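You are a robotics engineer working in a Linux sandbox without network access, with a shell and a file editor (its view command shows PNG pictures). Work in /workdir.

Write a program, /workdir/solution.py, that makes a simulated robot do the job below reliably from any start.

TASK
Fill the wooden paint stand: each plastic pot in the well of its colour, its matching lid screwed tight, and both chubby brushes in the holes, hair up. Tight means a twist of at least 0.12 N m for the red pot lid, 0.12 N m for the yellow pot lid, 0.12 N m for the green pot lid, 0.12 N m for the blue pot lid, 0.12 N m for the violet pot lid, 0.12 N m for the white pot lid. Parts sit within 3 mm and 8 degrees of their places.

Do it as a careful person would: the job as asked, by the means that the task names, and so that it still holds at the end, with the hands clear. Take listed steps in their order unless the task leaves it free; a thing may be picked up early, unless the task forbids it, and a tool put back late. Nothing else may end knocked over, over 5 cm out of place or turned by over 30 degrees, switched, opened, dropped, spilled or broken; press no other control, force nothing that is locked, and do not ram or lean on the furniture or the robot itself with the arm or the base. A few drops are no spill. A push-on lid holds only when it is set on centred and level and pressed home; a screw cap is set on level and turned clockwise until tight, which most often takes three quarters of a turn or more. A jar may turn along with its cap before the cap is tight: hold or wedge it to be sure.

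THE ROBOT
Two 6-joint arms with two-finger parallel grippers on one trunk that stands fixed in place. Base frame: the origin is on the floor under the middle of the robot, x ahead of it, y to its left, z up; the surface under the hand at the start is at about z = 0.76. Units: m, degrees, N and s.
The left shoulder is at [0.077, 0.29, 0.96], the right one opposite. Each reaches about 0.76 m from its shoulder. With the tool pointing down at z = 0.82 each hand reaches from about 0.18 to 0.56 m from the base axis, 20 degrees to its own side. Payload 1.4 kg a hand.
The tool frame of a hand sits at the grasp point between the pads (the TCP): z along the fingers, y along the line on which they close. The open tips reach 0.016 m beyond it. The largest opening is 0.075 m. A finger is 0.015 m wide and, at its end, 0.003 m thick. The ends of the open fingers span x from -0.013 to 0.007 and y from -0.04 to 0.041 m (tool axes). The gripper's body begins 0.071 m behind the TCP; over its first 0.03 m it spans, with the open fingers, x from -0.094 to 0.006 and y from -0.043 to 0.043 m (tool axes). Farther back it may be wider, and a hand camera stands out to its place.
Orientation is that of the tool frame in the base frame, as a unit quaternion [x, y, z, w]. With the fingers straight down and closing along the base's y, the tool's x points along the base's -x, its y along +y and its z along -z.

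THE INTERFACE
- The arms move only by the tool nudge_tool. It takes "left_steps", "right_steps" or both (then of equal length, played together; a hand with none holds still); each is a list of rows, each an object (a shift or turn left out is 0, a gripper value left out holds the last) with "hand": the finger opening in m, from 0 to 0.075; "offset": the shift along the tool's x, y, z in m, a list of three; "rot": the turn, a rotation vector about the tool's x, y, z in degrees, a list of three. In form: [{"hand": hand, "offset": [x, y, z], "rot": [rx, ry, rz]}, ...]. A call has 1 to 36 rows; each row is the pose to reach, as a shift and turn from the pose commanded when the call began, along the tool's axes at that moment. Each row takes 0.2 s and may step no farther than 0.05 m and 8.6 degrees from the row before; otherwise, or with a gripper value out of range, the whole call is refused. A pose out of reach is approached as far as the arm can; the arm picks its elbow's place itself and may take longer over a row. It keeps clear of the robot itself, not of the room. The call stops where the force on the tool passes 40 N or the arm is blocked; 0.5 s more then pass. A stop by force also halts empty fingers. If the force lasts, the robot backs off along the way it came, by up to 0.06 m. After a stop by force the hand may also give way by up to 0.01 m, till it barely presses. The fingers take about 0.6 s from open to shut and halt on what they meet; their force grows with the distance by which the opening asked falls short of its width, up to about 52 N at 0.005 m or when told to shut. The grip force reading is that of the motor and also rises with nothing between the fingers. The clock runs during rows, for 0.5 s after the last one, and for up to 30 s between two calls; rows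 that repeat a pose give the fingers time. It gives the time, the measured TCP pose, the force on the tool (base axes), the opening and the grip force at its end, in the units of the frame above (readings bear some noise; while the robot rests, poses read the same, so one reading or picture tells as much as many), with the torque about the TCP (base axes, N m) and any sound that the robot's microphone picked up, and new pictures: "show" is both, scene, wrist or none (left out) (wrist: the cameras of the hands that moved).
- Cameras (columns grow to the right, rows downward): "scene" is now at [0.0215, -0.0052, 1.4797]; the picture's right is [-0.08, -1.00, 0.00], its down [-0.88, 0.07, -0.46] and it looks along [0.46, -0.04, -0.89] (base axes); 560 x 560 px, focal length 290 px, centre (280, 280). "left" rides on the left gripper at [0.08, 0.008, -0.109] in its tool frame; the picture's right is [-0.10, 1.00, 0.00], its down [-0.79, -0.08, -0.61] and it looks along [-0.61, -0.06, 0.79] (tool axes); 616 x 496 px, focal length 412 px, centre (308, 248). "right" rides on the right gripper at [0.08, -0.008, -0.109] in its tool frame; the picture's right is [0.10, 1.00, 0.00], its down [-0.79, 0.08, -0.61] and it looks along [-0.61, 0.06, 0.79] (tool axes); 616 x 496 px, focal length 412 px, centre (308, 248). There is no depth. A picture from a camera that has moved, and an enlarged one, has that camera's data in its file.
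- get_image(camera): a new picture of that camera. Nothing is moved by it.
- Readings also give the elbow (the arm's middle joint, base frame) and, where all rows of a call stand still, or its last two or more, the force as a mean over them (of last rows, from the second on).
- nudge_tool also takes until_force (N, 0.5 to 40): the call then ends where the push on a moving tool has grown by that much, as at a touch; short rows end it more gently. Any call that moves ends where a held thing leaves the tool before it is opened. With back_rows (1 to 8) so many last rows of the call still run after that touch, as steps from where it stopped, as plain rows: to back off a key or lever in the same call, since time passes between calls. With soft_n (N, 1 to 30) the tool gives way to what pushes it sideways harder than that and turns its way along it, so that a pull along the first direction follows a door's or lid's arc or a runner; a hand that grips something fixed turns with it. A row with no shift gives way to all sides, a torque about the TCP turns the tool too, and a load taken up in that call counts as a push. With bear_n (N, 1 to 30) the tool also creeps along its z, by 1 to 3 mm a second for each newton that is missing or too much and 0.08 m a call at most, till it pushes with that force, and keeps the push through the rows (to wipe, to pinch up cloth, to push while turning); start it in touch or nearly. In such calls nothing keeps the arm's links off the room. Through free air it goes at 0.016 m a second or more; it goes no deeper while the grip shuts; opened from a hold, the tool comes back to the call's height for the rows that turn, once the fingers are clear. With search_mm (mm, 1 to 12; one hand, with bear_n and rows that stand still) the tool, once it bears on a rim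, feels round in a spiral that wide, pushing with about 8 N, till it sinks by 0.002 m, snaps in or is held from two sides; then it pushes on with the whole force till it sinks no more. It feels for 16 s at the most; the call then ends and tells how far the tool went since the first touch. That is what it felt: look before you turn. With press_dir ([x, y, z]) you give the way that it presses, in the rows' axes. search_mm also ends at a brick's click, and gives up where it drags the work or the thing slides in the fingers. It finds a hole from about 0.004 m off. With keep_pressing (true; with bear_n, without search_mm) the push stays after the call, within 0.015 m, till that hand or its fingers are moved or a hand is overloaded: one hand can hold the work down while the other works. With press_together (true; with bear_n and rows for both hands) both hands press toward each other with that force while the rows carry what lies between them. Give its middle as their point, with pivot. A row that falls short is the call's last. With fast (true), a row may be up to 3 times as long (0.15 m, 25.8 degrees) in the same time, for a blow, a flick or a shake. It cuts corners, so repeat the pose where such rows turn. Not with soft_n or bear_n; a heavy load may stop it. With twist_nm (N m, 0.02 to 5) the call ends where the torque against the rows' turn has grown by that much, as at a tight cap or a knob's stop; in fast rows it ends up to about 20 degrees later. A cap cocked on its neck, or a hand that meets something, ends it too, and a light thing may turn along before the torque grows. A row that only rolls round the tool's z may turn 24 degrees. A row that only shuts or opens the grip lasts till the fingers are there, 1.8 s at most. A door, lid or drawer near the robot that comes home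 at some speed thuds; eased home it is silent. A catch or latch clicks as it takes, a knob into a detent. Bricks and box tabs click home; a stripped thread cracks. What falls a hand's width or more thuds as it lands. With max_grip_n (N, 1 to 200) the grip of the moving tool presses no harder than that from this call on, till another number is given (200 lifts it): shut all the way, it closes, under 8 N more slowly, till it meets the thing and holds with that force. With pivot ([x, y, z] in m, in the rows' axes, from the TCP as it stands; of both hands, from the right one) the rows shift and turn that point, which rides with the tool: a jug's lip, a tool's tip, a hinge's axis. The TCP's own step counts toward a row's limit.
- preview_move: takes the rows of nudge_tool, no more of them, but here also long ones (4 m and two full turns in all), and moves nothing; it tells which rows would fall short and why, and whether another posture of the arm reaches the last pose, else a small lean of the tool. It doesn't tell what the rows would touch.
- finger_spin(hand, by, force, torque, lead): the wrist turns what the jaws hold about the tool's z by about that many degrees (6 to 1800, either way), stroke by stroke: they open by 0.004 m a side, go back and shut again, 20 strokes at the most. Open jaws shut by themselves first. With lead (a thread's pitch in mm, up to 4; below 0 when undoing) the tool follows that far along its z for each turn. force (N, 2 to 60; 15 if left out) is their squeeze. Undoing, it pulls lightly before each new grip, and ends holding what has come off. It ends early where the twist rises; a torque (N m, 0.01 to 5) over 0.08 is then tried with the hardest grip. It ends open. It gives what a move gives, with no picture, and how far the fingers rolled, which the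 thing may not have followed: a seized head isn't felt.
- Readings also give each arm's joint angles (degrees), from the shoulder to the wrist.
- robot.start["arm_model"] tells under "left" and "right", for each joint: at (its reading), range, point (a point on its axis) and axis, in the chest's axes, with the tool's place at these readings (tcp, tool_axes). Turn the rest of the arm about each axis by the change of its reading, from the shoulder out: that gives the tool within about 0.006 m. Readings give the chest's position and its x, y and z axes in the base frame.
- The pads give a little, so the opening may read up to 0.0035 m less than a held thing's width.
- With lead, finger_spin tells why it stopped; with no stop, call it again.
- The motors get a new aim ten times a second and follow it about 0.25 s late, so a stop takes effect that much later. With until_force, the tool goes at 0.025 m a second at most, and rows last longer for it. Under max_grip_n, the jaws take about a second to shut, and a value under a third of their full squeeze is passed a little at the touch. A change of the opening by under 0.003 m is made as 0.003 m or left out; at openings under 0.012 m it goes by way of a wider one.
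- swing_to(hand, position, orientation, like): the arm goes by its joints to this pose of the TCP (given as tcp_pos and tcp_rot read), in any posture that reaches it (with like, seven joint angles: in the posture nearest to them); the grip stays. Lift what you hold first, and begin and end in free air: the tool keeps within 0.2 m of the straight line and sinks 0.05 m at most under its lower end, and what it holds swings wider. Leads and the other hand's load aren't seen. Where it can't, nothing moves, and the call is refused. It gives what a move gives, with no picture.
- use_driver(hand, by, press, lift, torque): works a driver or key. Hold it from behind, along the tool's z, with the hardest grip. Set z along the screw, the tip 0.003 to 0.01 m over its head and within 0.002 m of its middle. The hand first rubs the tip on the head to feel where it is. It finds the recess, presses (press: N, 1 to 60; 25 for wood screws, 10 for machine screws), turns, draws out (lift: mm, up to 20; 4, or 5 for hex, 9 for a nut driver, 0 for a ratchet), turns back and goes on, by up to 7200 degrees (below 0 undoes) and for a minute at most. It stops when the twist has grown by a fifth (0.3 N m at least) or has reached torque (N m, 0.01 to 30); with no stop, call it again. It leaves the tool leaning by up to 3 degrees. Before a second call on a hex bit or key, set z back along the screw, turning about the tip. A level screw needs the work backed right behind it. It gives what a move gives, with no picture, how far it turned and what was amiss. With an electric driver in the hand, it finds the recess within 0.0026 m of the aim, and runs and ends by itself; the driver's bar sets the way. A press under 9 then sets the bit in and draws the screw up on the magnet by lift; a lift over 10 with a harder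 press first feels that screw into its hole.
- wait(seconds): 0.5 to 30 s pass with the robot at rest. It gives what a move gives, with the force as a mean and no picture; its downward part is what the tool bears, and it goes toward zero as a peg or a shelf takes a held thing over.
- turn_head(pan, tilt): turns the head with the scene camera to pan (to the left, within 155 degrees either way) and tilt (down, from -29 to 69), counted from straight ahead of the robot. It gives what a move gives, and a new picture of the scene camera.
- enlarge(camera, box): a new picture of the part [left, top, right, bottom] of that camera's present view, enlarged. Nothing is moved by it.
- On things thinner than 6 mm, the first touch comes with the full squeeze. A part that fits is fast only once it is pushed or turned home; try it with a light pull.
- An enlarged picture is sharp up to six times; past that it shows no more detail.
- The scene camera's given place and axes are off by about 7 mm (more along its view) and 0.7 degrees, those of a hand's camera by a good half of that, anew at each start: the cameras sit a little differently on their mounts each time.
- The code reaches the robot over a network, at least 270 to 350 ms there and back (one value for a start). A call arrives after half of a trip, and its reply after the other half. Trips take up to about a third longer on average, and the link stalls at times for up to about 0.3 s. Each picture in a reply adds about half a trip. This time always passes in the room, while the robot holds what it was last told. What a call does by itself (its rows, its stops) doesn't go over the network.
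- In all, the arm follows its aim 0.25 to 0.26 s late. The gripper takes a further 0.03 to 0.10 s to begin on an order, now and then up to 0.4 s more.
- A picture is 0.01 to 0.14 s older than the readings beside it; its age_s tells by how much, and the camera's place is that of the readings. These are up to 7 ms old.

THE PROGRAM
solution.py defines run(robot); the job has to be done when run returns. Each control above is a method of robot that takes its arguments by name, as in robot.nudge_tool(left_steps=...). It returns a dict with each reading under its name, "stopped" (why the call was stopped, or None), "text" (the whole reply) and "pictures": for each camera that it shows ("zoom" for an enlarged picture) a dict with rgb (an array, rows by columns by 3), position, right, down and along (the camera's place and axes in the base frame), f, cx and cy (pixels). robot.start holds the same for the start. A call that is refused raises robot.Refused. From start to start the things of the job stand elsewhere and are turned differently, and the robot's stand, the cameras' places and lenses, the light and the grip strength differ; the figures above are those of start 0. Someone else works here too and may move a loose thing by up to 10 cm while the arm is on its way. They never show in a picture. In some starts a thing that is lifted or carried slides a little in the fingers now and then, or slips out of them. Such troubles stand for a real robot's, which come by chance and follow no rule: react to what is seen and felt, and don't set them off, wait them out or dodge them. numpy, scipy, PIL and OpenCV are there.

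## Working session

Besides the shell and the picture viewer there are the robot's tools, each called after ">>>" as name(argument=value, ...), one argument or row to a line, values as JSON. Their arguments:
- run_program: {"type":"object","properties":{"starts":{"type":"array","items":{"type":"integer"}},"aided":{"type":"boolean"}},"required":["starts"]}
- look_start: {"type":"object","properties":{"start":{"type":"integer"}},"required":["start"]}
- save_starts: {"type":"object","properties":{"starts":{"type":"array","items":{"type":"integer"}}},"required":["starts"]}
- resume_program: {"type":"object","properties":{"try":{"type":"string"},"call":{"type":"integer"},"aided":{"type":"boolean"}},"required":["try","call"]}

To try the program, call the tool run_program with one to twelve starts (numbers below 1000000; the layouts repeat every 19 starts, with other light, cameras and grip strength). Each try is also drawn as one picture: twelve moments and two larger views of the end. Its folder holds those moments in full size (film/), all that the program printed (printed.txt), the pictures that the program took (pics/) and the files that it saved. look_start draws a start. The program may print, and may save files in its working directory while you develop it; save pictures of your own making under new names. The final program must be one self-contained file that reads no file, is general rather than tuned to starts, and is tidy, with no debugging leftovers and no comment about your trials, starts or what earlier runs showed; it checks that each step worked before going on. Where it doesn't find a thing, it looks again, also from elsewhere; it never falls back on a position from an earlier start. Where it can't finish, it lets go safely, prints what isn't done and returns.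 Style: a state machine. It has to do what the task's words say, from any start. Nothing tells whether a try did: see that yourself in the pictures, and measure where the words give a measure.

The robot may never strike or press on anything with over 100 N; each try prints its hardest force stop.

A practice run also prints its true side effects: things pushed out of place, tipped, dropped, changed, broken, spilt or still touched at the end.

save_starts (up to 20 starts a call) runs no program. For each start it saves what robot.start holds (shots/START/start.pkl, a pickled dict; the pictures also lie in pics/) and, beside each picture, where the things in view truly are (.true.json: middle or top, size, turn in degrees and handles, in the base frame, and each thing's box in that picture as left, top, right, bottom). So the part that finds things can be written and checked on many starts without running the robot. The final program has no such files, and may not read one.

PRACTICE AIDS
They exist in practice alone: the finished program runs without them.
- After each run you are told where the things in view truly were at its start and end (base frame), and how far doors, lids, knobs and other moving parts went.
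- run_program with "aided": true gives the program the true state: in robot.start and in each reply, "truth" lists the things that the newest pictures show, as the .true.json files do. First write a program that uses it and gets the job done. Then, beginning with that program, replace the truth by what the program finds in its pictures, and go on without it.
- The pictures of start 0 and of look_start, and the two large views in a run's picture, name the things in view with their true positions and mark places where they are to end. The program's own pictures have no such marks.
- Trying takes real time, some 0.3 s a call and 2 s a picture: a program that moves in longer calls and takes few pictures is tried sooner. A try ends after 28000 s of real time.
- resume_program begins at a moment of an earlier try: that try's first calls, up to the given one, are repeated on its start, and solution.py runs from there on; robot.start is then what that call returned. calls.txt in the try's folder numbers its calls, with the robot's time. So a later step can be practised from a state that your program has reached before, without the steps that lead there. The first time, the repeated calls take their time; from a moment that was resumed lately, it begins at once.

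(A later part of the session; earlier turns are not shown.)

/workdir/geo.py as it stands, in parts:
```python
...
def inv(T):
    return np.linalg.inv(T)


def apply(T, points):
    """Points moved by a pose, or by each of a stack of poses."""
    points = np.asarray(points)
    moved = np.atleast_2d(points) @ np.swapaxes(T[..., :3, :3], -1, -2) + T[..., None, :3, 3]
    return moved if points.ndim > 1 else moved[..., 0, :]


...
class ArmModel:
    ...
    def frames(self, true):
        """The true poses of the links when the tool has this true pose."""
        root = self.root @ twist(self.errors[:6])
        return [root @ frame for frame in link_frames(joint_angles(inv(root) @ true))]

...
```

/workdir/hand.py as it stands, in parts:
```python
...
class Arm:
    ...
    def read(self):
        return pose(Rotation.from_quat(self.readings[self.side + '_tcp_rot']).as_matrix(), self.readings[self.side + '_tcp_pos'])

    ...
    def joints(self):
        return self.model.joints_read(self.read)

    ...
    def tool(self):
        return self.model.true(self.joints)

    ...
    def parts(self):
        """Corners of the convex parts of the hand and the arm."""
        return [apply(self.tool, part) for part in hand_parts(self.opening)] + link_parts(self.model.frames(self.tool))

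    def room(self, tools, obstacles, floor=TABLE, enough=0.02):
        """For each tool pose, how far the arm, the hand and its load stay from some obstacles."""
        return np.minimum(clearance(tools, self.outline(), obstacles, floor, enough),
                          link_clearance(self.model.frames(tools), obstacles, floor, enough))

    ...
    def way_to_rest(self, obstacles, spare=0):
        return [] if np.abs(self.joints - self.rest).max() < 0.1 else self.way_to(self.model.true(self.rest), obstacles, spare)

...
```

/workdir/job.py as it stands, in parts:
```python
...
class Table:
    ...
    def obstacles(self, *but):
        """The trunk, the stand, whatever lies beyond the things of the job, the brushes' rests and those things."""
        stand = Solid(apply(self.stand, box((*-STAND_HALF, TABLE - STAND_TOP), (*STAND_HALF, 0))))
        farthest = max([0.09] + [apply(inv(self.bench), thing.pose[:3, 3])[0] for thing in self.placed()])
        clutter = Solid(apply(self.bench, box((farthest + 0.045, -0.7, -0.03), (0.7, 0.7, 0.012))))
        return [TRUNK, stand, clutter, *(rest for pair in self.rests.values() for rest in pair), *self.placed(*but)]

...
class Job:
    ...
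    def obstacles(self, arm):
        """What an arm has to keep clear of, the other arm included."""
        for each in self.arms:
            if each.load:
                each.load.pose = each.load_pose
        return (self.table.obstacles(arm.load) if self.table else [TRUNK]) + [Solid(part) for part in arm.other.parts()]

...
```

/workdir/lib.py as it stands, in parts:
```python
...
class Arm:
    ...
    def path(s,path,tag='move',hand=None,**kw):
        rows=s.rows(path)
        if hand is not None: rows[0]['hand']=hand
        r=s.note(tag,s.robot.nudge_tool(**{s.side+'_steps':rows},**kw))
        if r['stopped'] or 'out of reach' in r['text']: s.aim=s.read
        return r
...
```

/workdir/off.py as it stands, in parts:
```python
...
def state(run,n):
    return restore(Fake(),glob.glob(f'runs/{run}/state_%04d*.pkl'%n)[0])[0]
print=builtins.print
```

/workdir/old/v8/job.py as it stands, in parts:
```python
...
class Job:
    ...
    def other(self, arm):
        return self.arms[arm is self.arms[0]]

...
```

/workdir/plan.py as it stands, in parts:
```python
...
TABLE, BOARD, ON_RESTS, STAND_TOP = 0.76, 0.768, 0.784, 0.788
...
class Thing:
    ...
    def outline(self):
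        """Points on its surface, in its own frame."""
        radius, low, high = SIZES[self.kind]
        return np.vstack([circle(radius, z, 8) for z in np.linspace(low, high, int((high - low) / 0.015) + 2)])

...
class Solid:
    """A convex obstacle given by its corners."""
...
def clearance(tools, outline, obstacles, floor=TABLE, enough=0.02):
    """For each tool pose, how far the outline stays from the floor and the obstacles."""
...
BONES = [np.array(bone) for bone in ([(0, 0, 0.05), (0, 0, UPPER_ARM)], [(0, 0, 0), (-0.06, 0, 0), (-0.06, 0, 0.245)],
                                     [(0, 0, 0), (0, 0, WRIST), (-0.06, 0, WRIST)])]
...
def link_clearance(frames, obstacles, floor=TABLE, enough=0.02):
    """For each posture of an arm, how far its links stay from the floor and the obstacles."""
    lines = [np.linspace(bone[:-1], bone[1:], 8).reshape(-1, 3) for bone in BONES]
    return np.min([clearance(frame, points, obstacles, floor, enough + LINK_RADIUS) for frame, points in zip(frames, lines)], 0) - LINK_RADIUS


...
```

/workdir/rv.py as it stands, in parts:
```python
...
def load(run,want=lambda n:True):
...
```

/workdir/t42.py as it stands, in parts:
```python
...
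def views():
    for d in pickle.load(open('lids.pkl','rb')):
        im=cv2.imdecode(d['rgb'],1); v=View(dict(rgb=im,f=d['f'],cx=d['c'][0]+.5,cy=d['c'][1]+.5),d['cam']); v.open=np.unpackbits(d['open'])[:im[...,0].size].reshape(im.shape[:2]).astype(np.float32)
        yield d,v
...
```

```bash
cd /workdir && cat dbg.py && cat off.py rv.py && ls runs | tail -14 && ls runs/059_start154 | head -80
```

```text
from job import *
# ---- development harness (never part of the final program)
import pickle,time,os,glob,traceback
np.set_printoptions(precision=1,suppress=True,linewidth=170)
RESUME=PRE=None; FORCE=24
import builtins
LOG=[]
def print(*a):
    LOG.append(' '.join(str(x) for x in a)); open('log.txt','a').write(LOG[-1]+'\n')
class Proxy:
    def __init__(s,robot,n=0): s.r=robot; s.n=n; s.start=robot.start; s.Refused=robot.Refused; s.truth={}; s.note(robot.start)
    def note(s,r):
        for t in r.get('truth',[]) or []:
            s.truth[t['name']+(str(t['centre']) if 'chubby' in t['name'] else '')]=dict(t,n=s.n)
    def __getattr__(s,k):
        f=getattr(s.r,k)
        def call(**kw):
            s.n+=1; r=f(**kw); s.note(r); s.last=r
            odd=[l for l in r['text'].split('\n') if l.strip() and not l.startswith(('time:','left_','right_','chest','head pan','left joints allow','right joints allow'))]
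            odd=[l for l in odd if not l.startswith('stops so far')]
            if odd and k not in('enlarge','get_image','turn_head'): print('  #%d SAYS'%s.n,k,' | '.join(odd)[:400])
            return r
        return call
def truth_of(P,th,kind=None):
    kind=kind or th.kind; name={'pot':'%s paint pot','jar':'%s paint pot','lid':'%s pot lid','brush':'%s paintbrush'}[kind]%th.colour
    c=[t for k,t in P.truth.items() if t['name']==name and t['n']>=P.n-1]
    return min(c,key=lambda t:norm(np.array(t['centre'])-th.pose[:3,3])) if c else None
def cmp(J,th):
    t=truth_of(J.robot,th)
    return 'm%.2f '%JOB[1]+('' if t is None else 'err %s tilt %.0f/%d'%((th.pose[:3,3]-t['centre']-J.off)*1e3,angle(th.pose[:3,2],Z),t['tilt']))
def wrap(name,after):
    f=getattr(Job,name)
    def g(J,*a,**k):
        r=f(J,*a,**k); after(J,r,*a); return r
    g.__name__=name; setattr(Job,name,g)
def gd(arm):
    g=arm.grip; return 'grip %s lean %.0f/%.1f w %.1f'%(g[:3,3]*1e3,np.degrees(np.arctan2(g[0,2],-g[2,2])),np.degrees(g[1,2]),arm.opening*1e3)
wrap('find_resting',lambda J,r,views,th:print('  #%d rest'%J.robot.n,th,len(views),'' if r else 'WEAK',th.pose[:3,3]*1e3,cmp(J,th)))
wrap('pot_hangs_on',lambda J,r,arm:print('  #%d HANGS'%J.robot.n,r,'%.2f'%LASTFIT[0]))
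LASTFIT=[0]
wrap('find_held',lambda J,r,views,h,l:print('  #%d held'%J.robot.n,h.side,h.load,len(views),'' if r else 'WEAK','moved',(inv(h.tool)@h.load.pose-h.grip)[:3,3]*1e3,'%.1f deg'%angle(h.load.pose[:3,2],h.load_pose[:3,2]),cmp(J,h.load)))
wrap('take',lambda J,r,arm,th,*a:print('  #%d take'%J.robot.n,arm.side,th,r and gd(arm)))
wrap('anchor',lambda J,r,v:print('  #%d anchor FAILED'%J.robot.n) if r is None else print('  #%d anchor'%J.robot.n,(apply(r,J.table.stand[:3,3])-J.table.stand[:3,3])*1e3,np.degrees(untwist(r)[3:])))
wrap('insert',lambda J,r,arm,goal,d,n:print('  #%d INSERT'%J.robot.n,arm.side,arm.load,r,'h %.1f'%((GRIPZ[0]-goal[2,3])*1e3),(arm.load_pose-goal)[:3,3]*1e3,'tilt %.1f'%angle(arm.load_pose[:3,2],Z),gd(arm),'lands',PECKS.pop('n',0),'beside',n*1e3))
PECKS=Counter()

wrap('set_down',lambda J,r,arm,goal:print('  #%d down'%J.robot.n,arm.side,goal[:3,3]*1e3))
_view=Camera.view
def view(c,*a,**k):
    v=_view(c,*a,**k); v.n=c.robot.n
    VIEWS[v.n]=(v.camera.copy(),v.focal,v.centre,cv2.imencode('.png',(v.open*255).astype(np.uint8))[1],cv2.imencode('.jpg',(v.rgb[...,::-1]*255).round().clip(0,255).astype(np.uint8),[1,97,cv2.IMWRITE_JPEG_SAMPLING_FACTOR,cv2.IMWRITE_JPEG_SAMPLING_FACTOR_444])[1],[])
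    return v
Camera.view=view
_fit=fit
def fit(views,looks,guess,*a,**k):
    r=_fit(views,looks,guess,*a,**k); LASTFIT[0]=r[1]
    for v in views:
        if hasattr(v,'n'): VIEWS[v.n][5].append((getattr(looks,'of','stand'),r[0],r[1]))
    return r
CASES=[]
def log_case(name):
    f=globals()[name]
    def g(views,thing,*a):
        r=f(views,thing,*a); t=thing.pose is not None and truth_of(JOB[0].robot,thing)
        CASES.append((name,[v.n for v in views],[v.camera for v in views],(thing.kind,thing.colour,thing.pose),a,r,t and (np.array(t['centre'])+JOB[0].off,t['tilt']))); JOB[1]=r[1]; return r
    globals()[name]=g
JOB=[None,0]; log_case('find_again'); log_case('find_near')
_looks_of=looks_of
def looks_of(th):
    l=_looks_of(th); l.of=(th.kind,th.colour); return l
VIEWS={}
def snapshot(J,state):
    r=J.robot
    def pid(o):
        return 'robot' if o is r else None
    with open('state_%04d_%s.pkl'%(r.n,state.__name__),'wb') as f:
        arms=[{k:v for k,v in vars(a).items() if k not in('robot','model','load','readings','other')}|{'errors':a.model.errors,'mount':a.model.nominal_mount,'load':J.table.things().index(a.load) if a.load and a.load in J.table.things() else None} for a in J.arms]
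        T=J.table; th=T.things() if T else []
        pickle.dump(dict(state=state.__name__,n=r.n,arms=arms,off=J.off,readings={k:v for k,v in J.arms[0].readings.items() if k not in('pictures','truth')},
          firsts={k:c.first for k,c in J.cameras.items()},gains={k:c.gains for k,c in J.cameras.items()},widths=J.widths,head=J.head,task=J.task if not isinstance(J.task,Thing) else th.index(J.task),
          table=T and dict(bench=T.bench,stand=T.stand,things=[(t.kind,t.colour,t.pose) for t in th]),
          cal=[a.side for a in J.calibrated],done=[th.index(t) for t in J.done],covered=J.covered,tight=J.tight),f)
def restore(robot,file):
    D=pickle.load(open(file,'rb')); P=Proxy(robot,D['n']); P.start=dict(D['readings'],pictures=D['firsts'])
    J=Job(P); T=J.table=Table(D['table']['bench']); T.stand=D['table']['stand']; th=[Thing(*t) for t in D['table']['things']]
    T.paints={c:[t for t in th if t.colour==c] for c in WELLS}; T.brushes=[t for t in th if t.kind=='brush']
    for a,d in zip(J.arms,D['arms']):
        a.model.errors,a.model.nominal_mount=d.pop('errors'),d.pop('mount'); l=d.pop('load'); vars(a).update(d); a.load=None if l is None else th[l]
    J.off,J.head,J.covered,J.tight=D['off'],D['head'],D['covered'],D['tight']; J.task=th[D['task']] if isinstance(D['task'],int) else D['task']
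    [T.note(b,b.pose) for b in T.brushes if not any(a.load is b for a in J.arms)]
    J.widths=D.get('widths',{'pot':[.0345],'lid':[.0356]})
    for k,g in D.get('gains',{}).items(): J.cameras[k].gains=g
    J.calibrated={a for a in J.arms if a.side in D['cal']}; J.done={th[i]:.6 if th[i].kind=='jar' else .45 for i in D['done']}
    return J,getattr(J,D['state'])
def run(robot):
    if RESUME: J,state=restore(robot,glob.glob(RESUME)[0])
    else: J=Job(Proxy(robot)); J.off=np.zeros(3); state=J.set_up
    JOB[0]=J
    JOB[0]=J; t0=time.time(); names=('set_up survey calibrate choose stage_pot set_lid screw_lid tighten_lid seat_jar plant_brush recover put_aside seek inspect_jar inspect_brush').split()
    for name in names:
        if not hasattr(Job,name): continue
        def make(f,name):
            def g(J):
                if name!='choose': snapshot(J,g); print('#%d %s %s t=%.0f real=%.0f'%(J.robot.n,name,J.task or '',J.arms[0].readings['time'],time.time()-t0))
                r=f(J)
                if name=='set_up':
                    t=J.robot.truth.get('paint stand'); s=J.table.stand[:3,3]
                    J.off=s-np.r_[t['centre'][:2] if t else (round((s[0]-.365)/.05)*.05+.365,round(s[1]/.05)*.05),.788]; print('  stand',s*1e3,'off',J.off*1e3)
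                if name=='survey': print('  lost',[str(t) for t in J.table.things() if t.pose is None])
                if STOP and STOP(J,name): return None
                return r
            g.__name__=name; return g
        setattr(Job,name,make(getattr(Job,name),name))
    try: J.run(getattr(J,(PRE and PRE(J) or state).__name__))
    except Exception: print(traceback.format_exc())
    finally:
        pickle.dump(VIEWS,open('views.pkl','wb')); pickle.dump(CASES,open('cases.pkl','wb'))
        print('glides',len(GL),np.percentile(GL or [0],[50,90,99,100])*1e3); print('END #%d t=%.0f real=%.0f done %d troubles %d'%(J.robot.n,J.arms[0].readings['time'],time.time()-t0,len(J.done),sum(J.troubles.values())))
        builtins.print('\n'.join([l[:110] if 'Traceback' not in l else l[-500:] for l in LOG if l.startswith(('only','trouble','Traceback','END'))][-6:]))
STOP=None

_find_home=find_home
def find_home(views,th,home):
    p,m=_find_home(views,th,home); print('  INSPECT',th,'%.2f'%m,(p-home)[:3,3]*1e3,'tilt %.1f'%angle(p[:3,2],Z)); return p,m
_wring=Job.wring
def wring(J,arm,helper):
    tw=[]; helper.check_grip=lambda th:(tw.append(helper.torque),Arm.check_grip(helper,th))[1]
    try: r=_wring(J,arm,helper)
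    finally: del helper.check_grip
    print('  twists',r,len(tw),' '.join('%d'%(100*abs(t-tw[0])) for t in tw[-14:])); return r
Job.wring=wring
# fault injection: DROPS = {kind: probability per travel}, at most MAXDROPS in a run
DROPS={}; MAXDROPS=[3]; EARLY=True; DICE=[]
_travel=Arm.travel
def travel(arm,path):
    J=JOB[0]
    if not DICE: DICE.append(np.random.default_rng(int(abs(J.robot.start['left_tcp_pos'][0])*1e4+abs(J.robot.start['right_tcp_pos'][1])*1e7)))
    low=arm.load and Thing(arm.load.kind,None,arm.load_pose).bottom()<.84 and not arm.other.load
    if path is not None and arm.load and MAXDROPS[0]>0 and (low or not EARLY) and DICE[0].random()<DROPS.get(arm.load.kind,0):
        MAXDROPS[0]-=1; k=DICE[0].integers(1,4 if EARLY else len(path)+1); arm.go(path[:k])
        print('  #%d DROP'%J.robot.n,arm.load,'at',arm.load_pose[:3,3]*1e3,'axis',arm.load_pose[:3,2])
        arm.set_opening(arm.opening+.012); arm.settle(); arm.set_opening(0); arm.command=arm.read
        J.troubles[J.task]+=0; raise Trouble('injected drop')
    return _travel(arm,path)
Arm.travel=travel
def brush_first(J,k=0):
    J.task=J.table.brushes[k]; J.survey(); return J.plant_brush

_release=Arm.release
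def release(arm):
    th=arm.load; _release(arm)
    if th.kind in('brush','jar') and th.pose[0,3]>JOB[0].table.stand[0,3]-.07 and th.pose[2,3]<.86 and JOB[0].robot.truth:
        P=JOB[0].robot; P.get_image(camera=arm.side); t=truth_of(P,th)
        if t: print('  SEATED',th,'off',min([(t['centre']+JOB[0].off-h[:3,3])*1e3 for h in JOB[0].table.homes(th)],key=norm),'tilt',t['tilt'])
Arm.release=release

_nudge=Arm.nudge
def nudge(arm,rows,**o):
    r=_nudge(arm,rows); F=np.array(arm.readings[arm.side+'_force'])
    if norm(F)>FORCE: print('  #%d FORCE'%arm.robot.n,arm.side,F,'q',np.degrees(arm.joints),'at',arm.tool[:3,3]*1e3)
    d=untwist(inv(arm.command)@arm.read)
    if norm(d[:3])>(.04 if arm.load else .016) or norm(d[3:])>.1: print('  #%d LAG'%arm.robot.n,arm.side,'cmd',arm.command[:3,3]*1e3,'read',arm.read[:3,3]*1e3,'deg',np.degrees(d[3:]),'q',np.degrees(arm.joints))
    return r
Arm.nudge=nudge

wrap('meet',lambda J,r,g,*a:print('  #%d met at'%J.robot.n,(g.load_pose[:3,3]-J.table.bench[:3,3]*[1,0,0])*1e3,'axis',g.load_pose[:3,2]))

_glide=Arm.glide
def glide(arm,goal,stage=.01):
    errs=[]; go=arm.go
    def go2(path):
        go(path); errs.append((arm.tool-arm.model.true(arm.model.joints_read(arm.command)-arm.lag))[:3,3])
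    arm.go=go2
    try: _glide(arm,goal,stage)
    finally:
        del arm.go; PECKS.update('n'); e=max(errs,key=norm,default=0*Z); GL.append(norm(e))
        if norm(e)>.008: print('  #%d GLIDE'%arm.robot.n,arm.side,'worst',e*1e3,'of',norm(np.array(errs))*1e3)
Arm.glide=glide; GL=[]

_wr=Arm.within_reach
def within_reach(arm,t):
    r=_wr(arm,t); a=angle(r[:3,2],t[:3,2])
    if a>.5: print('  LEANT %.0f margins %.1f -> %.1f'%(a,arm.model.margin(t),arm.model.margin(r)))
    return r
Arm.within_reach=within_reach
_cg=Arm.check_grip; GRIPZ=[0]
def check_grip(arm,th):
    if arm.load: GRIPZ[0]=arm.load_pose[2,3]
    _cg(arm,th)
Arm.check_grip=check_grip
MISS={}; MAXMISS=[4]
_insert=Job.insert
def insert(J,arm,goal,d,beside):
    if DICE and MAXMISS[0]>0 and DICE[0].random()<MISS.get(arm.load.kind,0):
        MAXMISS[0]-=1; a=DICE[0].random()*6.28; beside=DICE[0].uniform(.004,.006)*np.array([np.cos(a),np.sin(a)]); print('  MISS',beside*1e3)
    return _insert(J,arm,goal,d,beside)
Job.insert=insert
# offline restore of a logged state
import sys,glob,types,re
src=open('solution.py').read(); exec(src)
class Fake:
    Refused=RuntimeError; start={}
def state(run,n):
    return restore(Fake(),glob.glob(f'runs/{run}/state_%04d*.pkl'%n)[0])[0]
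print=builtins.print
# rv.py RUN n n n ... : show logged views with the last fit drawn
from dv import *
def load(run,want=lambda n:True):
    V={}
    for n,(cam,f,c,op,im,fits) in pickle.load(open(f'runs/{run}'+'/views.pkl','rb')).items():
        if not want(n): continue
        v=View(dict(rgb=cv2.imdecode(im,1)[...,::-1],f=f,cx=c[0]+.5,cy=c[1]+.5),cam); v.open=(cv2.imdecode(op,0)>0).astype(np.float32); v.fits=fits; V[n]=v
    for c in pickle.load(open(f'runs/{run}'+'/cases.pkl','rb')):
        for n in c[1]:
            if c[5][0] is not None and n in V: V[n].fits.append((c[3][:2],c[5][0],c[5][1]))
    return V
def show(v,fits=None,w=420,text=''):
    im=(v.rgb[...,::-1]*255).astype(np.uint8).copy(); k=w/im.shape[1]; im=cv2.resize(im,None,fx=k,fy=k,interpolation=cv2.INTER_AREA)
    op=cv2.resize(v.open,im.shape[1::-1]); im[(op>0.05)&(op<.95)]=(0,255,0)
    for of,P,s in (v.fits[-1:] if fits is None else fits):
        looks=StandLooks() if of=='stand' else looks_of(Thing(*of,None))
        for p in ((v.pixels(apply(P,looks.contour(apply(inv(P),v.eye))[0]))+.5)*k-.5).round().astype(int):
            if 0<=p[0]<im.shape[1] and 0<=p[1]<im.shape[0]: im[p[1]:p[1]+2,p[0]:p[0]+2]=(0,255,255)
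        text+=' %.2f'%s
    out=np.zeros((int(w*496/616)+1,w,3),np.uint8) if v.rgb.shape[0]!=v.rgb.shape[1] else np.zeros((w,w,3),np.uint8); out[:im.shape[0]]=im[:out.shape[0]]
    return label(out,text)
if __name__=='__main__':
    rs=[tuple(map(int,(a+'-'+a).split('-')[:2])) for a in sys.argv[2:]]
    V=load(sys.argv[1],lambda n:any(lo<=n<=hi for lo,hi in rs)); ns=[]
    for a in sys.argv[2:]:
        lo,hi=map(int,(a+'-'+a).split('-')[:2]); ns+=[n for n in V if lo<=n<=hi]
    w=420 if len(ns)<=9 else 320
    ims=[show(V[n],w=w,text=str(n)) for n in ns]; h=max(i.shape[0] for i in ims)
    sheet([np.pad(i,((0,h-i.shape[0]),(0,0),(0,0))) for i in ims],min(len(ims),3 if len(ns)<=9 else 4))
057_start137
058_start0
059_start148
059_start149
059_start150
059_start151
059_start152
059_start153
059_start154
059_start155
059_start156
059_start157
059_start158
059_start159
calls.txt
cases.pkl
film
film.png
log.txt
pics
printed.txt
solution.py
state_0000_set_up.pkl
state_0005_survey.pkl
state_0008_calibrate.pkl
state_0029_calibrate.pkl
state_0050_stage_pot.pkl
state_0077_set_lid.pkl
state_0117_screw_lid.pkl
state_0163_tighten_lid.pkl
state_0207_seat_jar.pkl
state_0256_inspect_jar.pkl
state_0259_survey.pkl
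state_0262_stage_pot.pkl
state_0280_recover.pkl
state_0282_survey.pkl
state_0287_stage_pot.pkl
state_0314_set_lid.pkl
state_0350_screw_lid.pkl
state_0394_tighten_lid.pkl
state_0452_seat_jar.pkl
state_0519_inspect_jar.pkl
state_0522_survey.pkl
state_0525_stage_pot.pkl
state_0551_set_lid.pkl
state_0591_screw_lid.pkl
state_0626_tighten_lid.pkl
state_0687_seat_jar.pkl
state_0705_inspect_jar.pkl
state_0709_survey.pkl
state_0712_stage_pot.pkl
state_0738_set_lid.pkl
state_0778_screw_lid.pkl
state_0815_tighten_lid.pkl
state_0822_recover.pkl
state_0822_survey.pkl
state_0829_stage_pot.pkl
state_0838_screw_lid.pkl
state_0862_tighten_lid.pkl
state_0895_seat_jar.pkl
state_0912_inspect_jar.pkl
state_0915_survey.pkl
state_0918_stage_pot.pkl
state_0944_set_lid.pkl
state_0980_screw_lid.pkl
state_1024_tighten_lid.pkl
state_1078_seat_jar.pkl
state_1095_inspect_jar.pkl
state_1099_survey.pkl
state_1102_stage_pot.pkl
state_1128_set_lid.pkl
state_1165_screw_lid.pkl
state_1201_tighten_lid.pkl
state_1261_seat_jar.pkl
state_1279_inspect_jar.pkl
state_1282_survey.pkl
state_1285_plant_brush.pkl
state_1355_recover.pkl
state_1355_survey.pkl
state_1356_recover.pkl
state_1356_survey.pkl
state_1357_recover.pkl
state_1357_survey.pkl
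state_1358_recover.pkl
state_1358_survey.pkl
state_1359_recover.pkl
state_1359_survey.pkl
state_1360_recover.pkl
state_1360_survey.pkl
state_1361_recover.pkl
state_1361_survey.pkl
state_1362_recover.pkl
views.pkl
```

```bash
cd /workdir && cat t58.py t63.py t64.py t65.py; tail -60 runs/059_start154/log.txt | cut -c1-260
```

```text
exec(open('off.py').read())
np.set_printoptions(precision=0,suppress=True,linewidth=170)
for run,n in [('056_start137',1428),('056_start145',1469),('056_start145',1482),('056_start146',860),('053_start124',1438),('051_start120',1725),('049_start105',1509),('049_start110',1449)]:
    J=state(run,n); print(run,n,end=' ')
    for a in J.arms:
        o=[Solid(p) for p in a.other.parts()]; F=a.model.frames(a.tool[None])
        print('|',a.side,'hand-arm %.0f link-arm %.0f link-table %.0f'%tuple(1e3*x[0] for x in (clearance(a.tool[None],a.outline(),o,0,.1),link_clearance(F,o,0,.1),link_clearance(F,J.table.obstacles(a.load),BOARD,.1))),end=' ')
    print()
import pickle,glob,sys,numpy as np
exec(open('off.py').read())
np.set_printoptions(precision=1,suppress=True,linewidth=170)
C=[]
for d in sorted(glob.glob('runs/0[45]*_start*')):
    if int(d[5:8])<47 or not os.path.exists(d+'/cases.pkl'): continue
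    cs=[c for c in pickle.load(open(d+'/cases.pkl','rb')) if c[3][0]=='brush' and c[6] and c[5][0] is not None]
    if not cs: continue
    V=pickle.load(open(d+'/views.pkl','rb'))
    for c in cs: C.append((d[5:],c,[V[n][:5] for n in c[1]]))
pickle.dump(C,open('brush.pkl','wb')); print(len(C))
for name,nv in product(('find_again','find_near'),(1,2)):
    cs=[(d,c) for d,c,_ in C if c[0]==name and len(c[1])==nv]
    al=np.array([abs((c[5][0][:3,3]-c[6][0])@c[5][0][:3,2])*1e3 for d,c in cs]); m=np.array([c[5][1] for d,c in cs])
    print(name,nv,len(cs),'along',np.percentile(al,[50,90,97,100]),'merit',np.percentile(m,[0,3,10,50])*100)
    for (d,c),a in zip(cs,al):
        if a>7:
            sl=[90-abs(90-angle(c[5][0][:3,2],cam[:3,3]-c[5][0][:3,3])) for cam in c[2]]
            print('    ',d,c[1],'along %.0f was %.0f m %.2f'%(a,(c[3][2][:3,3]-c[6][0])@c[5][0][:3,2]*1e3,c[5][1]),np.round(sl))
exec(open('off.py').read())
np.set_printoptions(precision=1,suppress=True,linewidth=170)
C=pickle.load(open('brush.pkl','rb'))
def mk(raw,cam):
    _,f,c,op,im=raw; v=View(dict(rgb=cv2.imdecode(im,1)[...,::-1],f=f,cx=c[0]+.5,cy=c[1]+.5),cam); v.open=(cv2.imdecode(op,0)>0).astype(np.float32); return v
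import see
res=[]
for d,c,raws in C:
    if c[0]!='find_again' or len(c[1])!=2: continue
    th=Thing(*c[3]); sl=[90-abs(90-angle(th.pose[:3,2],cam[:3,3]-th.pose[:3,3])) for cam in c[2]]
    if sl[0]>35: continue
    vs=[mk(r,cam) for r,cam in zip(raws,c[2])]; row=[]
    for order in (1,-1):
        p,m=see.find_again(vs[::order],th); e=(p[:3,3]-c[6][0])*1e3; ax=p[:3,2]; row+=[e@ax,e@np.cross(Z,ax),e[2],m*100]
    print(d,c[1],np.round(sl),np.array(row)); res.append(row)
print(np.abs(res).mean(0),np.abs(res).max(0))
exec(open('off.py').read())
np.set_printoptions(precision=0,suppress=True,linewidth=170)
N=Counter()
for d in sorted(glob.glob('runs/0[45]*_start*')):
    if int(d[5:8])<47 or not os.path.exists(d+'/cases.pkl'): continue
    cs=pickle.load(open(d+'/cases.pkl','rb'))
    for a,b in zip(cs,cs[1:]):
        if len(b[1])==2 and a[1]==b[1][1:] and a[5][0] is not None and b[5][0] is not None and b[1][0]>a[1][0]:
            N[b[0],b[3][0]]+=1; mv=norm((a[5][0]-b[5][0])[:3,3])*1e3
            if mv>11: print(d[5:],b[0],b[3][:2],b[1],'moved %.0f turned %.0f m %.2f %.2f'%(mv,angle(a[5][0][:3,2],b[5][0][:3,2]),a[5][1],b[5][1]),'errs',[c[6] and round(1e3*norm(c[5][0][:3,3]-c[6][0])) for c in (a,b)])
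print(N)
  SEATED white jar off [ 0.2 -0.1  0. ] tilt 0
#1279 inspect_jar white t=2537 real=1691
  INSPECT white jar 0.81 [-1.5  0.1 -0.1] tilt 1.6
#1282 survey white t=2545 real=1694
  INSPECT red jar 0.67 [-1.2 -0.  -0.1] tilt 3.7
  INSPECT green jar 0.71 [-1.5  0.2 -0.1] tilt 3.1
  INSPECT violet jar 0.76 [-2.2  0.7 -0.2] tilt 2.9
  INSPECT yellow jar 0.60 [-2.3 -0.8 -0.1] tilt 3.9
  INSPECT blue jar 0.76 [-2.7 -0.  -0.2] tilt 3.6
  INSPECT white jar 0.81 [-1.8  0.3 -0.2] tilt 2.5
  lost []
#1285 plant_brush chubby brush t=2545 real=1699
  #1290 rest chubby brush 1  [414.2 189.1 784.3] m0.77 err [-0.3  1.4  0.3] tilt 91/90
  #1293 rest chubby brush 2  [414.5 190.8 782.8] m0.81 err [-0.   3.  -1.2] tilt 90/90
  #1300 take left chubby brush grip [0.  0.  5.8] lean -112/0.0 w 10.8
  #1307 held left chubby brush 1  moved [ 1.5  1.1 -2.4] 0.4 deg m0.86 err [-0.7  2.2 -1.4] tilt 60/60
  #1311 held left chubby brush 2  moved [ 1.2  2.  -2.7] 0.2 deg m0.79 err [-0.1  2.2 -1.5] tilt 60/60
  #1318 take right chubby brush grip [16.6 -0.  43.9] lean -22/0.0 w 10.2
  #1318 met at [-118.    30.1  870.4] axis [ 0.3 -0.8  0.5]
  #1330 anchor [-0.6  1.  -1.2] [ 0.2 -0.  -0.1]
  #1334 anchor [ 0.1  2.2 -1. ] [ 0.  -0.1 -0.1]
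  #1336 held right chubby brush 2  moved [1.8 1.5 1.8] 1.0 deg m0.75 err [-2.4  0.1 -1.7] tilt 1/0
  #1343 INSERT right chubby brush False h 20.4 [-1.4  2.1 36.9] tilt 0.2 grip [18.4  1.5 45.7] lean -23/-0.9 w 10.3 lands 6 beside [0. 0.]
  #1350 anchor [-0.7  0.8 -1.4] [ 0.1 -0.  -0.1]
  #1354 anchor [-0.3  2.1 -1.3] [ 0.   0.  -0.1]
  #1355 SAYS nudge_tool left hand out of reach, approached as far as the arm can: row 7 (row 7: the arm would meet the other arm; short by 0.005 m and 0.0 degrees)
trouble: the left arm fell short
#1355 recover chubby brush t=2737 real=1816
#1355 survey chubby brush t=2737 real=1816
  #1356 SAYS nudge_tool left hand out of reach, approached as far as the arm can: row 1 (row 1: the arm would meet the other arm; short by 0.011 m and 0.0 degrees)
trouble: the left arm fell short
#1356 recover chubby brush t=2739 real=1818
#1356 survey chubby brush t=2739 real=1818
  #1357 SAYS nudge_tool left hand out of reach, approached as far as the arm can: row 1 (row 1: the arm would meet the other arm; short by 0.01 m and 0.0 degrees)
trouble: the left arm fell short
#1357 recover chubby brush t=2741 real=1821
#1357 survey chubby brush t=2741 real=1821
  #1358 SAYS nudge_tool left hand out of reach, approached as far as the arm can: row 1 (row 1: the arm would meet the other arm; short by 0.01 m and 0.0 degrees)
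trouble: the left arm fell short
#1358 recover chubby brush t=2743 real=1823
#1358 survey chubby brush t=2743 real=1823
  #1359 SAYS nudge_tool left hand out of reach, approached as far as the arm can: row 1 (row 1: the arm would meet the other arm; short by 0.01 m and 0.0 degrees)
trouble: the left arm fell short
#1359 recover chubby brush t=2745 real=1825
#1359 survey chubby brush t=2745 real=1825
  #1360 SAYS nudge_tool left hand out of reach, approached as far as the arm can: row 1 (row 1: the arm would meet the other arm; short by 0.01 m and 0.0 degrees)
trouble: the left arm fell short
#1360 recover chubby brush t=2747 real=1827
#1360 survey chubby brush t=2747 real=1827
  #1361 SAYS nudge_tool left hand out of reach, approached as far as the arm can: row 1 (row 1: the arm would meet the other arm; short by 0.01 m and 0.0 degrees)
trouble: the left arm fell short
#1361 recover chubby brush t=2749 real=1829
#1361 survey chubby brush t=2749 real=1829
  #1362 SAYS nudge_tool left hand out of reach, approached as far as the arm can: row 1 (row 1: the arm would meet the other arm; short by 0.01 m and 0.0 degrees)
trouble: the left arm fell short
#1362 recover chubby brush t=2751 real=1831
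not done: chubby brush
not done: chubby brush
glides 90 [2.5 3.6 6.  6.4]
END #1362 t=2751 real=1831 done 6 troubles 10
```

```bash
cd /workdir && cat > t66.py <<'EOF'
exec(open('off.py').read())
np.set_printoptions(precision=0,suppress=True,linewidth=170)
for run,n in [('059_start154',1355),('059_start154',1356),('059_start154',1362)]:
    J=state(run,n); print(run,n)
    for a in J.arms:
        P=a.other.parts(); F=a.model.frames(a.tool[None])
        print(' ',a.side,'q',np.degrees(a.joints),'tool',a.tool[:3,3]*1e3,'z',a.tool[:3,2]*100,'x',a.tool[:3,0]*100)
        print('    hand to parts',np.array([clearance(a.tool[None],a.outline(),[Solid(p)],0,.1)[0] for p in P])*1e3)
        print('    links to parts',np.array([link_clearance(F,[Solid(p)],0,.1)[0] for p in P])*1e3)
    a=J.arms[0]; ob=J.obstacles(a); path=a.way_to_rest(ob,-np.inf)
    print(len(path),a.room(path,ob,TABLE,.1)*1e3)
    print(path[:12,:3,3]*1e3)
    a=J.arms[1]; ob=J.obstacles(a); path=a.way_to_rest(ob,-np.inf)
    print(len(path),a.room(path,ob,TABLE,.1)*1e3)
EOF
python3 t66.py; tail -12 runs/059_start154/calls.txt | cut -c1-700; ls runs/059_start154/film
```

```text
059_start154 1355
  left q [-65.  22.  90.  33. -35.  20.] tool [343. -85. 993.] z [ 75. -25. -61.] x [-12.  86. -50.]
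    hand to parts [ 84. 100.  74. 100.  60.  69.  91. 100.  63.  68.  48.  92.  89.]
    links to parts [100. 100. 100. 100. 100. 100. 100. 100.  19.  20.  18. 100. 100.]
  right q [ 23.  38.  65.  72. -23. -67.] tool [ 473. -106.  933.] z [  1.  39. -92.] x [  0. -92. -39.]
    hand to parts [ 50.  61.  64. 100.  81. 100. 100. 100. 100. 100. 100. 100. 100.]
    links to parts [ 68.  82.  -6.  23.  29.  42. 100. 100. 100. 100.  94.  69.  17.]
38 [14. 14. 14. 16. 13. 15. 13. 16. 15. 13. 18. 27. 74. 74. 74. 74. 74. 74. 74. 74. 75. 75. 75. 75. 75. 75. 75. 75. 75. 75. 75. 75. 75. 76. 76. 76. 76. 76.]
[[ 343.  -85. 1003.]
 [ 343.  -85. 1003.]
 [ 365.  -62. 1003.]
 [ 385.  -39. 1003.]
 [ 403.  -14. 1003.]
 [ 419.   12. 1003.]
 [ 433.   39. 1003.]
 [ 445.   66. 1003.]
 [ 455.   94. 1003.]
 [ 463.  122. 1003.]
 [ 469.  150. 1003.]
 [ 473.  179. 1003.]]
27 [ 3.  3. -3. 13. 17. 23. 31. 33. 35. 37. 68. 69. 69. 70. 70. 70. 71. 71. 71. 72. 72. 72. 73. 73. 73. 73. 73.]
059_start154 1356
  left q [-65.  22.  90.  33. -35.  20.] tool [344. -85. 993.] z [ 75. -25. -61.] x [-12.  86. -50.]
    hand to parts [ 84. 100.  73. 100.  60.  69.  91. 100.  63.  68.  48.  92.  89.]
    links to parts [100. 100. 100. 100. 100. 100. 100. 100.  19.  20.  18. 100. 100.]
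  right q [ 23.  38.  65.  72. -23. -67.] tool [ 472. -106.  933.] z [  1.  39. -92.] x [  0. -92. -39.]
    hand to parts [ 49.  61.  64. 100.  81. 100. 100. 100. 100. 100. 100. 100. 100.]
    links to parts [ 68.  82.  -6.  23.  29.  42. 100. 100. 100. 100.  94.  69.  17.]
38 [14. 14. 14. 16. 13. 14. 13. 16. 15. 13. 18. 27. 74. 74. 74. 74. 74. 74. 74. 74. 75. 75. 75. 75. 75. 75. 75. 75. 75. 75. 75. 75. 75. 76. 76. 76. 76. 76.]
[[ 344.  -85. 1003.]
 [ 343.  -85. 1003.]
 [ 365.  -62. 1003.]
 [ 385.  -39. 1003.]
 [ 403.  -14. 1003.]
 [ 419.   12. 1003.]
 [ 433.   39. 1003.]
 [ 445.   66. 1003.]
 [ 455.   94. 1003.]
 [ 463.  122. 1003.]
 [ 469.  150. 1003.]
 [ 473.  179. 1003.]]
27 [ 3.  3. -3. 13. 17. 23. 31. 33. 35. 37. 68. 69. 69. 70. 70. 70. 71. 71. 71. 72. 72. 72. 73. 73. 73. 73. 73.]
059_start154 1362
  left q [-65.  22.  90.  32. -35.  20.] tool [343. -86. 993.] z [ 75. -25. -61.] x [-12.  86. -50.]
    hand to parts [ 84. 100.  73. 100.  60.  69.  91. 100.  62.  68.  48.  92.  89.]
    links to parts [100. 100. 100. 100. 100. 100. 100. 100.  19.  20.  17. 100. 100.]
  right q [ 23.  38.  65.  72. -23. -67.] tool [ 472. -106.  933.] z [  1.  39. -92.] x [  0. -92. -39.]
    hand to parts [ 49.  61.  64. 100.  81. 100. 100. 100. 100. 100. 100. 100. 100.]
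    links to parts [ 67.  82.  -6.  23.  29.  41. 100. 100. 100. 100.  94.  69.  17.]
38 [14. 14. 14. 16. 13. 14. 14. 15. 15. 13. 18. 27. 74. 74. 74. 74. 74. 74. 74. 74. 75. 75. 75. 75. 75. 75. 75. 75. 75. 75. 75. 75. 75. 76. 76. 76. 76. 76.]
[[ 343.  -85. 1003.]
 [ 343.  -85. 1003.]
 [ 365.  -63. 1003.]
 [ 385.  -39. 1003.]
 [ 403.  -14. 1003.]
 [ 419.   12. 1003.]
 [ 434.   38. 1003.]
 [ 446.   66. 1003.]
 [ 456.   94. 1003.]
 [ 464.  122. 1003.]
 [ 470.  150. 1003.]
 [ 474.  178. 1003.]]
27 [ 2.  2. -2. 14. 16. 23. 31. 32. 34. 37. 68. 69. 69. 70. 70. 70. 71. 71. 71. 72. 72. 72. 73. 73. 73. 73. 73.]
1351 2727.5 s nudge_tool
1352 2730.9 s nudge_tool
1353 2732.3 s wait
1354 2732.8 s enlarge
1355 2736.6 s nudge_tool
1356 2738.8 s nudge_tool
1357 2740.9 s nudge_tool
1358 2742.9 s nudge_tool
1359 2744.9 s nudge_tool
1360 2747.0 s nudge_tool
1361 2748.9 s nudge_tool
1362 2750.8 s nudge_tool
00_0s.png
01_75s.png
02_138s.png
03_276s.png
04_427s.png
05_656s.png
06_900s.png
07_1113s.png
08_1371s.png
09_1873s.png
10_2309s.png
11_2751s.png
```

View /workdir/runs/059_start154/film/11_2751s.png

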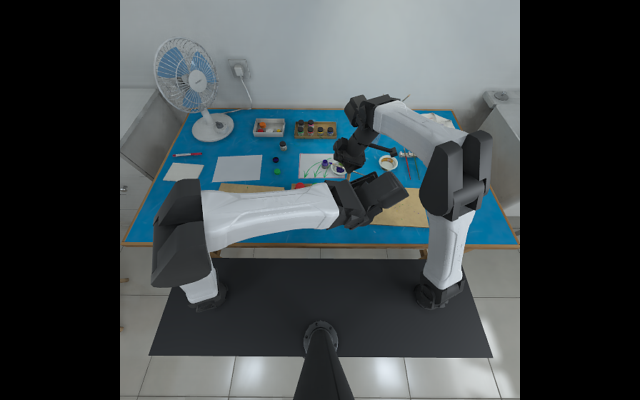

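```bash
cd /workdir && cat > t67.py <<'EOF'
exec(open('off.py').read())
np.set_printoptions(precision=0,suppress=True,linewidth=170)
V=pickle.load(open('runs/059_start154/views.pkl','rb'))
J=state('059_start154',1355); L,R=J.arms
for n in (1330,1334,1350,1354):
    tool=V[n][0]@inv(L.model.mount)
    q=L.model.joints(tool)
    print(n,np.degrees(q),tool[:3,3]*1e3)
    P=R.parts()
    print('   hand',np.array([clearance(tool[None],L.outline(),[Solid(p)],0,.1)[0] for p in P])*1e3)
    print('   link',np.array([link_clearance(L.model.frames(tool[None]),[Solid(p)],0,.1)[0] for p in P])*1e3)
for a in J.arms:
    print(a.side,[ (apply(F,b)*1e3).round().tolist() for F,b in zip(a.model.frames(a.tool),BONES)])
    print(a.readings[a.side+'_elbow'])
EOF
python3 t67.py; grep -h "would meet" runs/*/log.txt | cut -c1-220 | sed 's/#[0-9]*//' | sort | uniq -c | sort -rn | head -30; grep -l "would meet the other" runs/*/log.txt
```

```text
1330 [ -59.   29.  114.    1.  -45. -110.] [386. -86. 886.]
   hand [ 60.  69.  69.  69.  64.  88. 100. 100. 100. 100. 100. 100. 100.]
   link [100. 100. 100. 100. 100. 100. 100. 100. 100. 100. 100. 100. 100.]
1334 [-64.  39.  91.  17. -35.  47.] [ 385. -102.  886.]
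   hand [ 60.  70.  69.  70.  60.  78.  89.  87.  84. 100. 100. 100. 100.]
   link [100. 100. 100. 100. 100. 100. 100. 100.  58.  69.  91. 100. 100.]
1350 [ -59.   28.  114.    1.  -44. -110.] [386. -86. 887.]
   hand [ 59.  69.  68.  69.  63.  87.  99. 100. 100. 100. 100. 100. 100.]
   link [100. 100. 100. 100. 100. 100. 100. 100. 100. 100. 100. 100. 100.]
1354 [-61.  35.  95.  11. -33.  24.] [388. -99. 889.]
   hand [ 56.  66.  55.  66.  45.  59.  76.  68.  90. 100. 100.  89.  89.]
   link [100. 100. 100. 100.  91. 100. 100. 100.  68.  66.  76.  97.  95.]
left [[[68.0, 263.0, 1010.0], [100.0, 190.0, 1209.0]], [[100.0, 190.0, 1209.0], [109.0, 169.0, 1264.0], [203.0, -38.0, 1172.0]], [[203.0, -38.0, 1172.0], [223.0, -82.0, 1116.0], [242.0, -123.0, 1156.0]]]
[0.11, 0.192, 1.205]
right [[[104.0, -283.0, 1001.0], [226.0, -232.0, 1170.0]], [[226.0, -232.0, 1170.0], [237.0, -226.0, 1228.0], [459.0, -135.0, 1176.0]], [[459.0, -135.0, 1176.0], [470.0, -130.0, 1103.0], [525.0, -107.0, 1114.0]]]
[0.228, -0.23, 1.1679]
      6    SAYS nudge_tool left hand out of reach, approached as far as the arm can: row 1 (row 1: the arm would meet the other arm; short by 0.01 m and 0.0 degrees)
      4    SAYS nudge_tool left hand out of reach, approached as far as the arm can: row 1 (row 1: the arm would meet the other arm; short by 0.011 m and 0.0 degrees) | the left forearm leant on something, up to 4 N
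      3    SAYS nudge_tool left hand out of reach, approached as far as the arm can: row 1 (row 1: the arm would meet the other arm; short by 0.012 m and 0.0 degrees) | the left forearm leant on something, up to 4 N
      1    SAYS nudge_tool right hand out of reach, approached as far as the arm can: row 6 (row 6: the arm would meet the robot's body; short by 0.004 m and 0.0 degrees)
      1    SAYS nudge_tool right hand out of reach, approached as far as the arm can: row 3 (row 3: the arm would meet the robot's body; short by 0.005 m and 0.0 degrees) | right joints allow a turn about the tool's z of: [2
      1    SAYS nudge_tool right hand out of reach, approached as far as the arm can: row 3 (row 3: the arm would meet the robot's body; short by 0.004 m and 0.0 degrees) | right joints allow a turn about the tool's z of: [2
      1    SAYS nudge_tool right hand out of reach, approached as far as the arm can: row 21 (row 21: the arm would meet the other arm; short by 0.002 m and 7.0 degrees)
      1    SAYS nudge_tool right hand out of reach, approached as far as the arm can: row 2 (row 2: the arm would meet the robot's body; short by 0.0 m and 6.0 degrees)
      1    SAYS nudge_tool right hand out of reach, approached as far as the arm can: row 13 (row 13: the arm would meet the other arm; short by 0.003 m and 2.0 degrees)
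      1    SAYS nudge_tool left hand out of reach, approached as far as the arm can: row 7 (row 7: the arm would meet the other arm; short by 0.005 m and 0.0 degrees)
      1    SAYS nudge_tool left hand out of reach, approached as far as the arm can: row 4 (row 4: the arm would meet the other arm; short by 0.014 m and 0.0 degrees) | the left forearm leant on something, up to 7 N
      1    SAYS nudge_tool left hand out of reach, approached as far as the arm can: row 13 (row 13: the arm would meet the other arm; short by 0.021 m and 2.0 degrees)
      1    SAYS nudge_tool left hand out of reach, approached as far as the arm can: row 13 (row 13: the arm would meet the other arm; short by 0.02 m and 2.0 degrees)
      1    SAYS nudge_tool left hand out of reach, approached as far as the arm can: row 13 (row 13: the arm would meet the other arm; short by 0.015 m and 2.0 degrees)
      1    SAYS nudge_tool left hand out of reach, approached as far as the arm can: row 1 (row 1: the arm would meet the other arm; short by 0.011 m and 0.0 degrees)
      1    SAYS nudge_tool left hand out of reach, approached as far as the arm can: row 1 (row 1: the arm would meet the other arm; short by 0.006 m and 2.0 degrees)
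      1    SAYS nudge_tool left hand out of reach, approached as far as the arm can: row 1 (row 1: the arm would meet the other arm; short by 0.005 m and 2.0 degrees)
runs/049_start105/log.txt
runs/051_start112/log.txt
runs/051_start120/log.txt
runs/053_start124/log.txt
runs/056_start145/log.txt
runs/059_start154/log.txt
```

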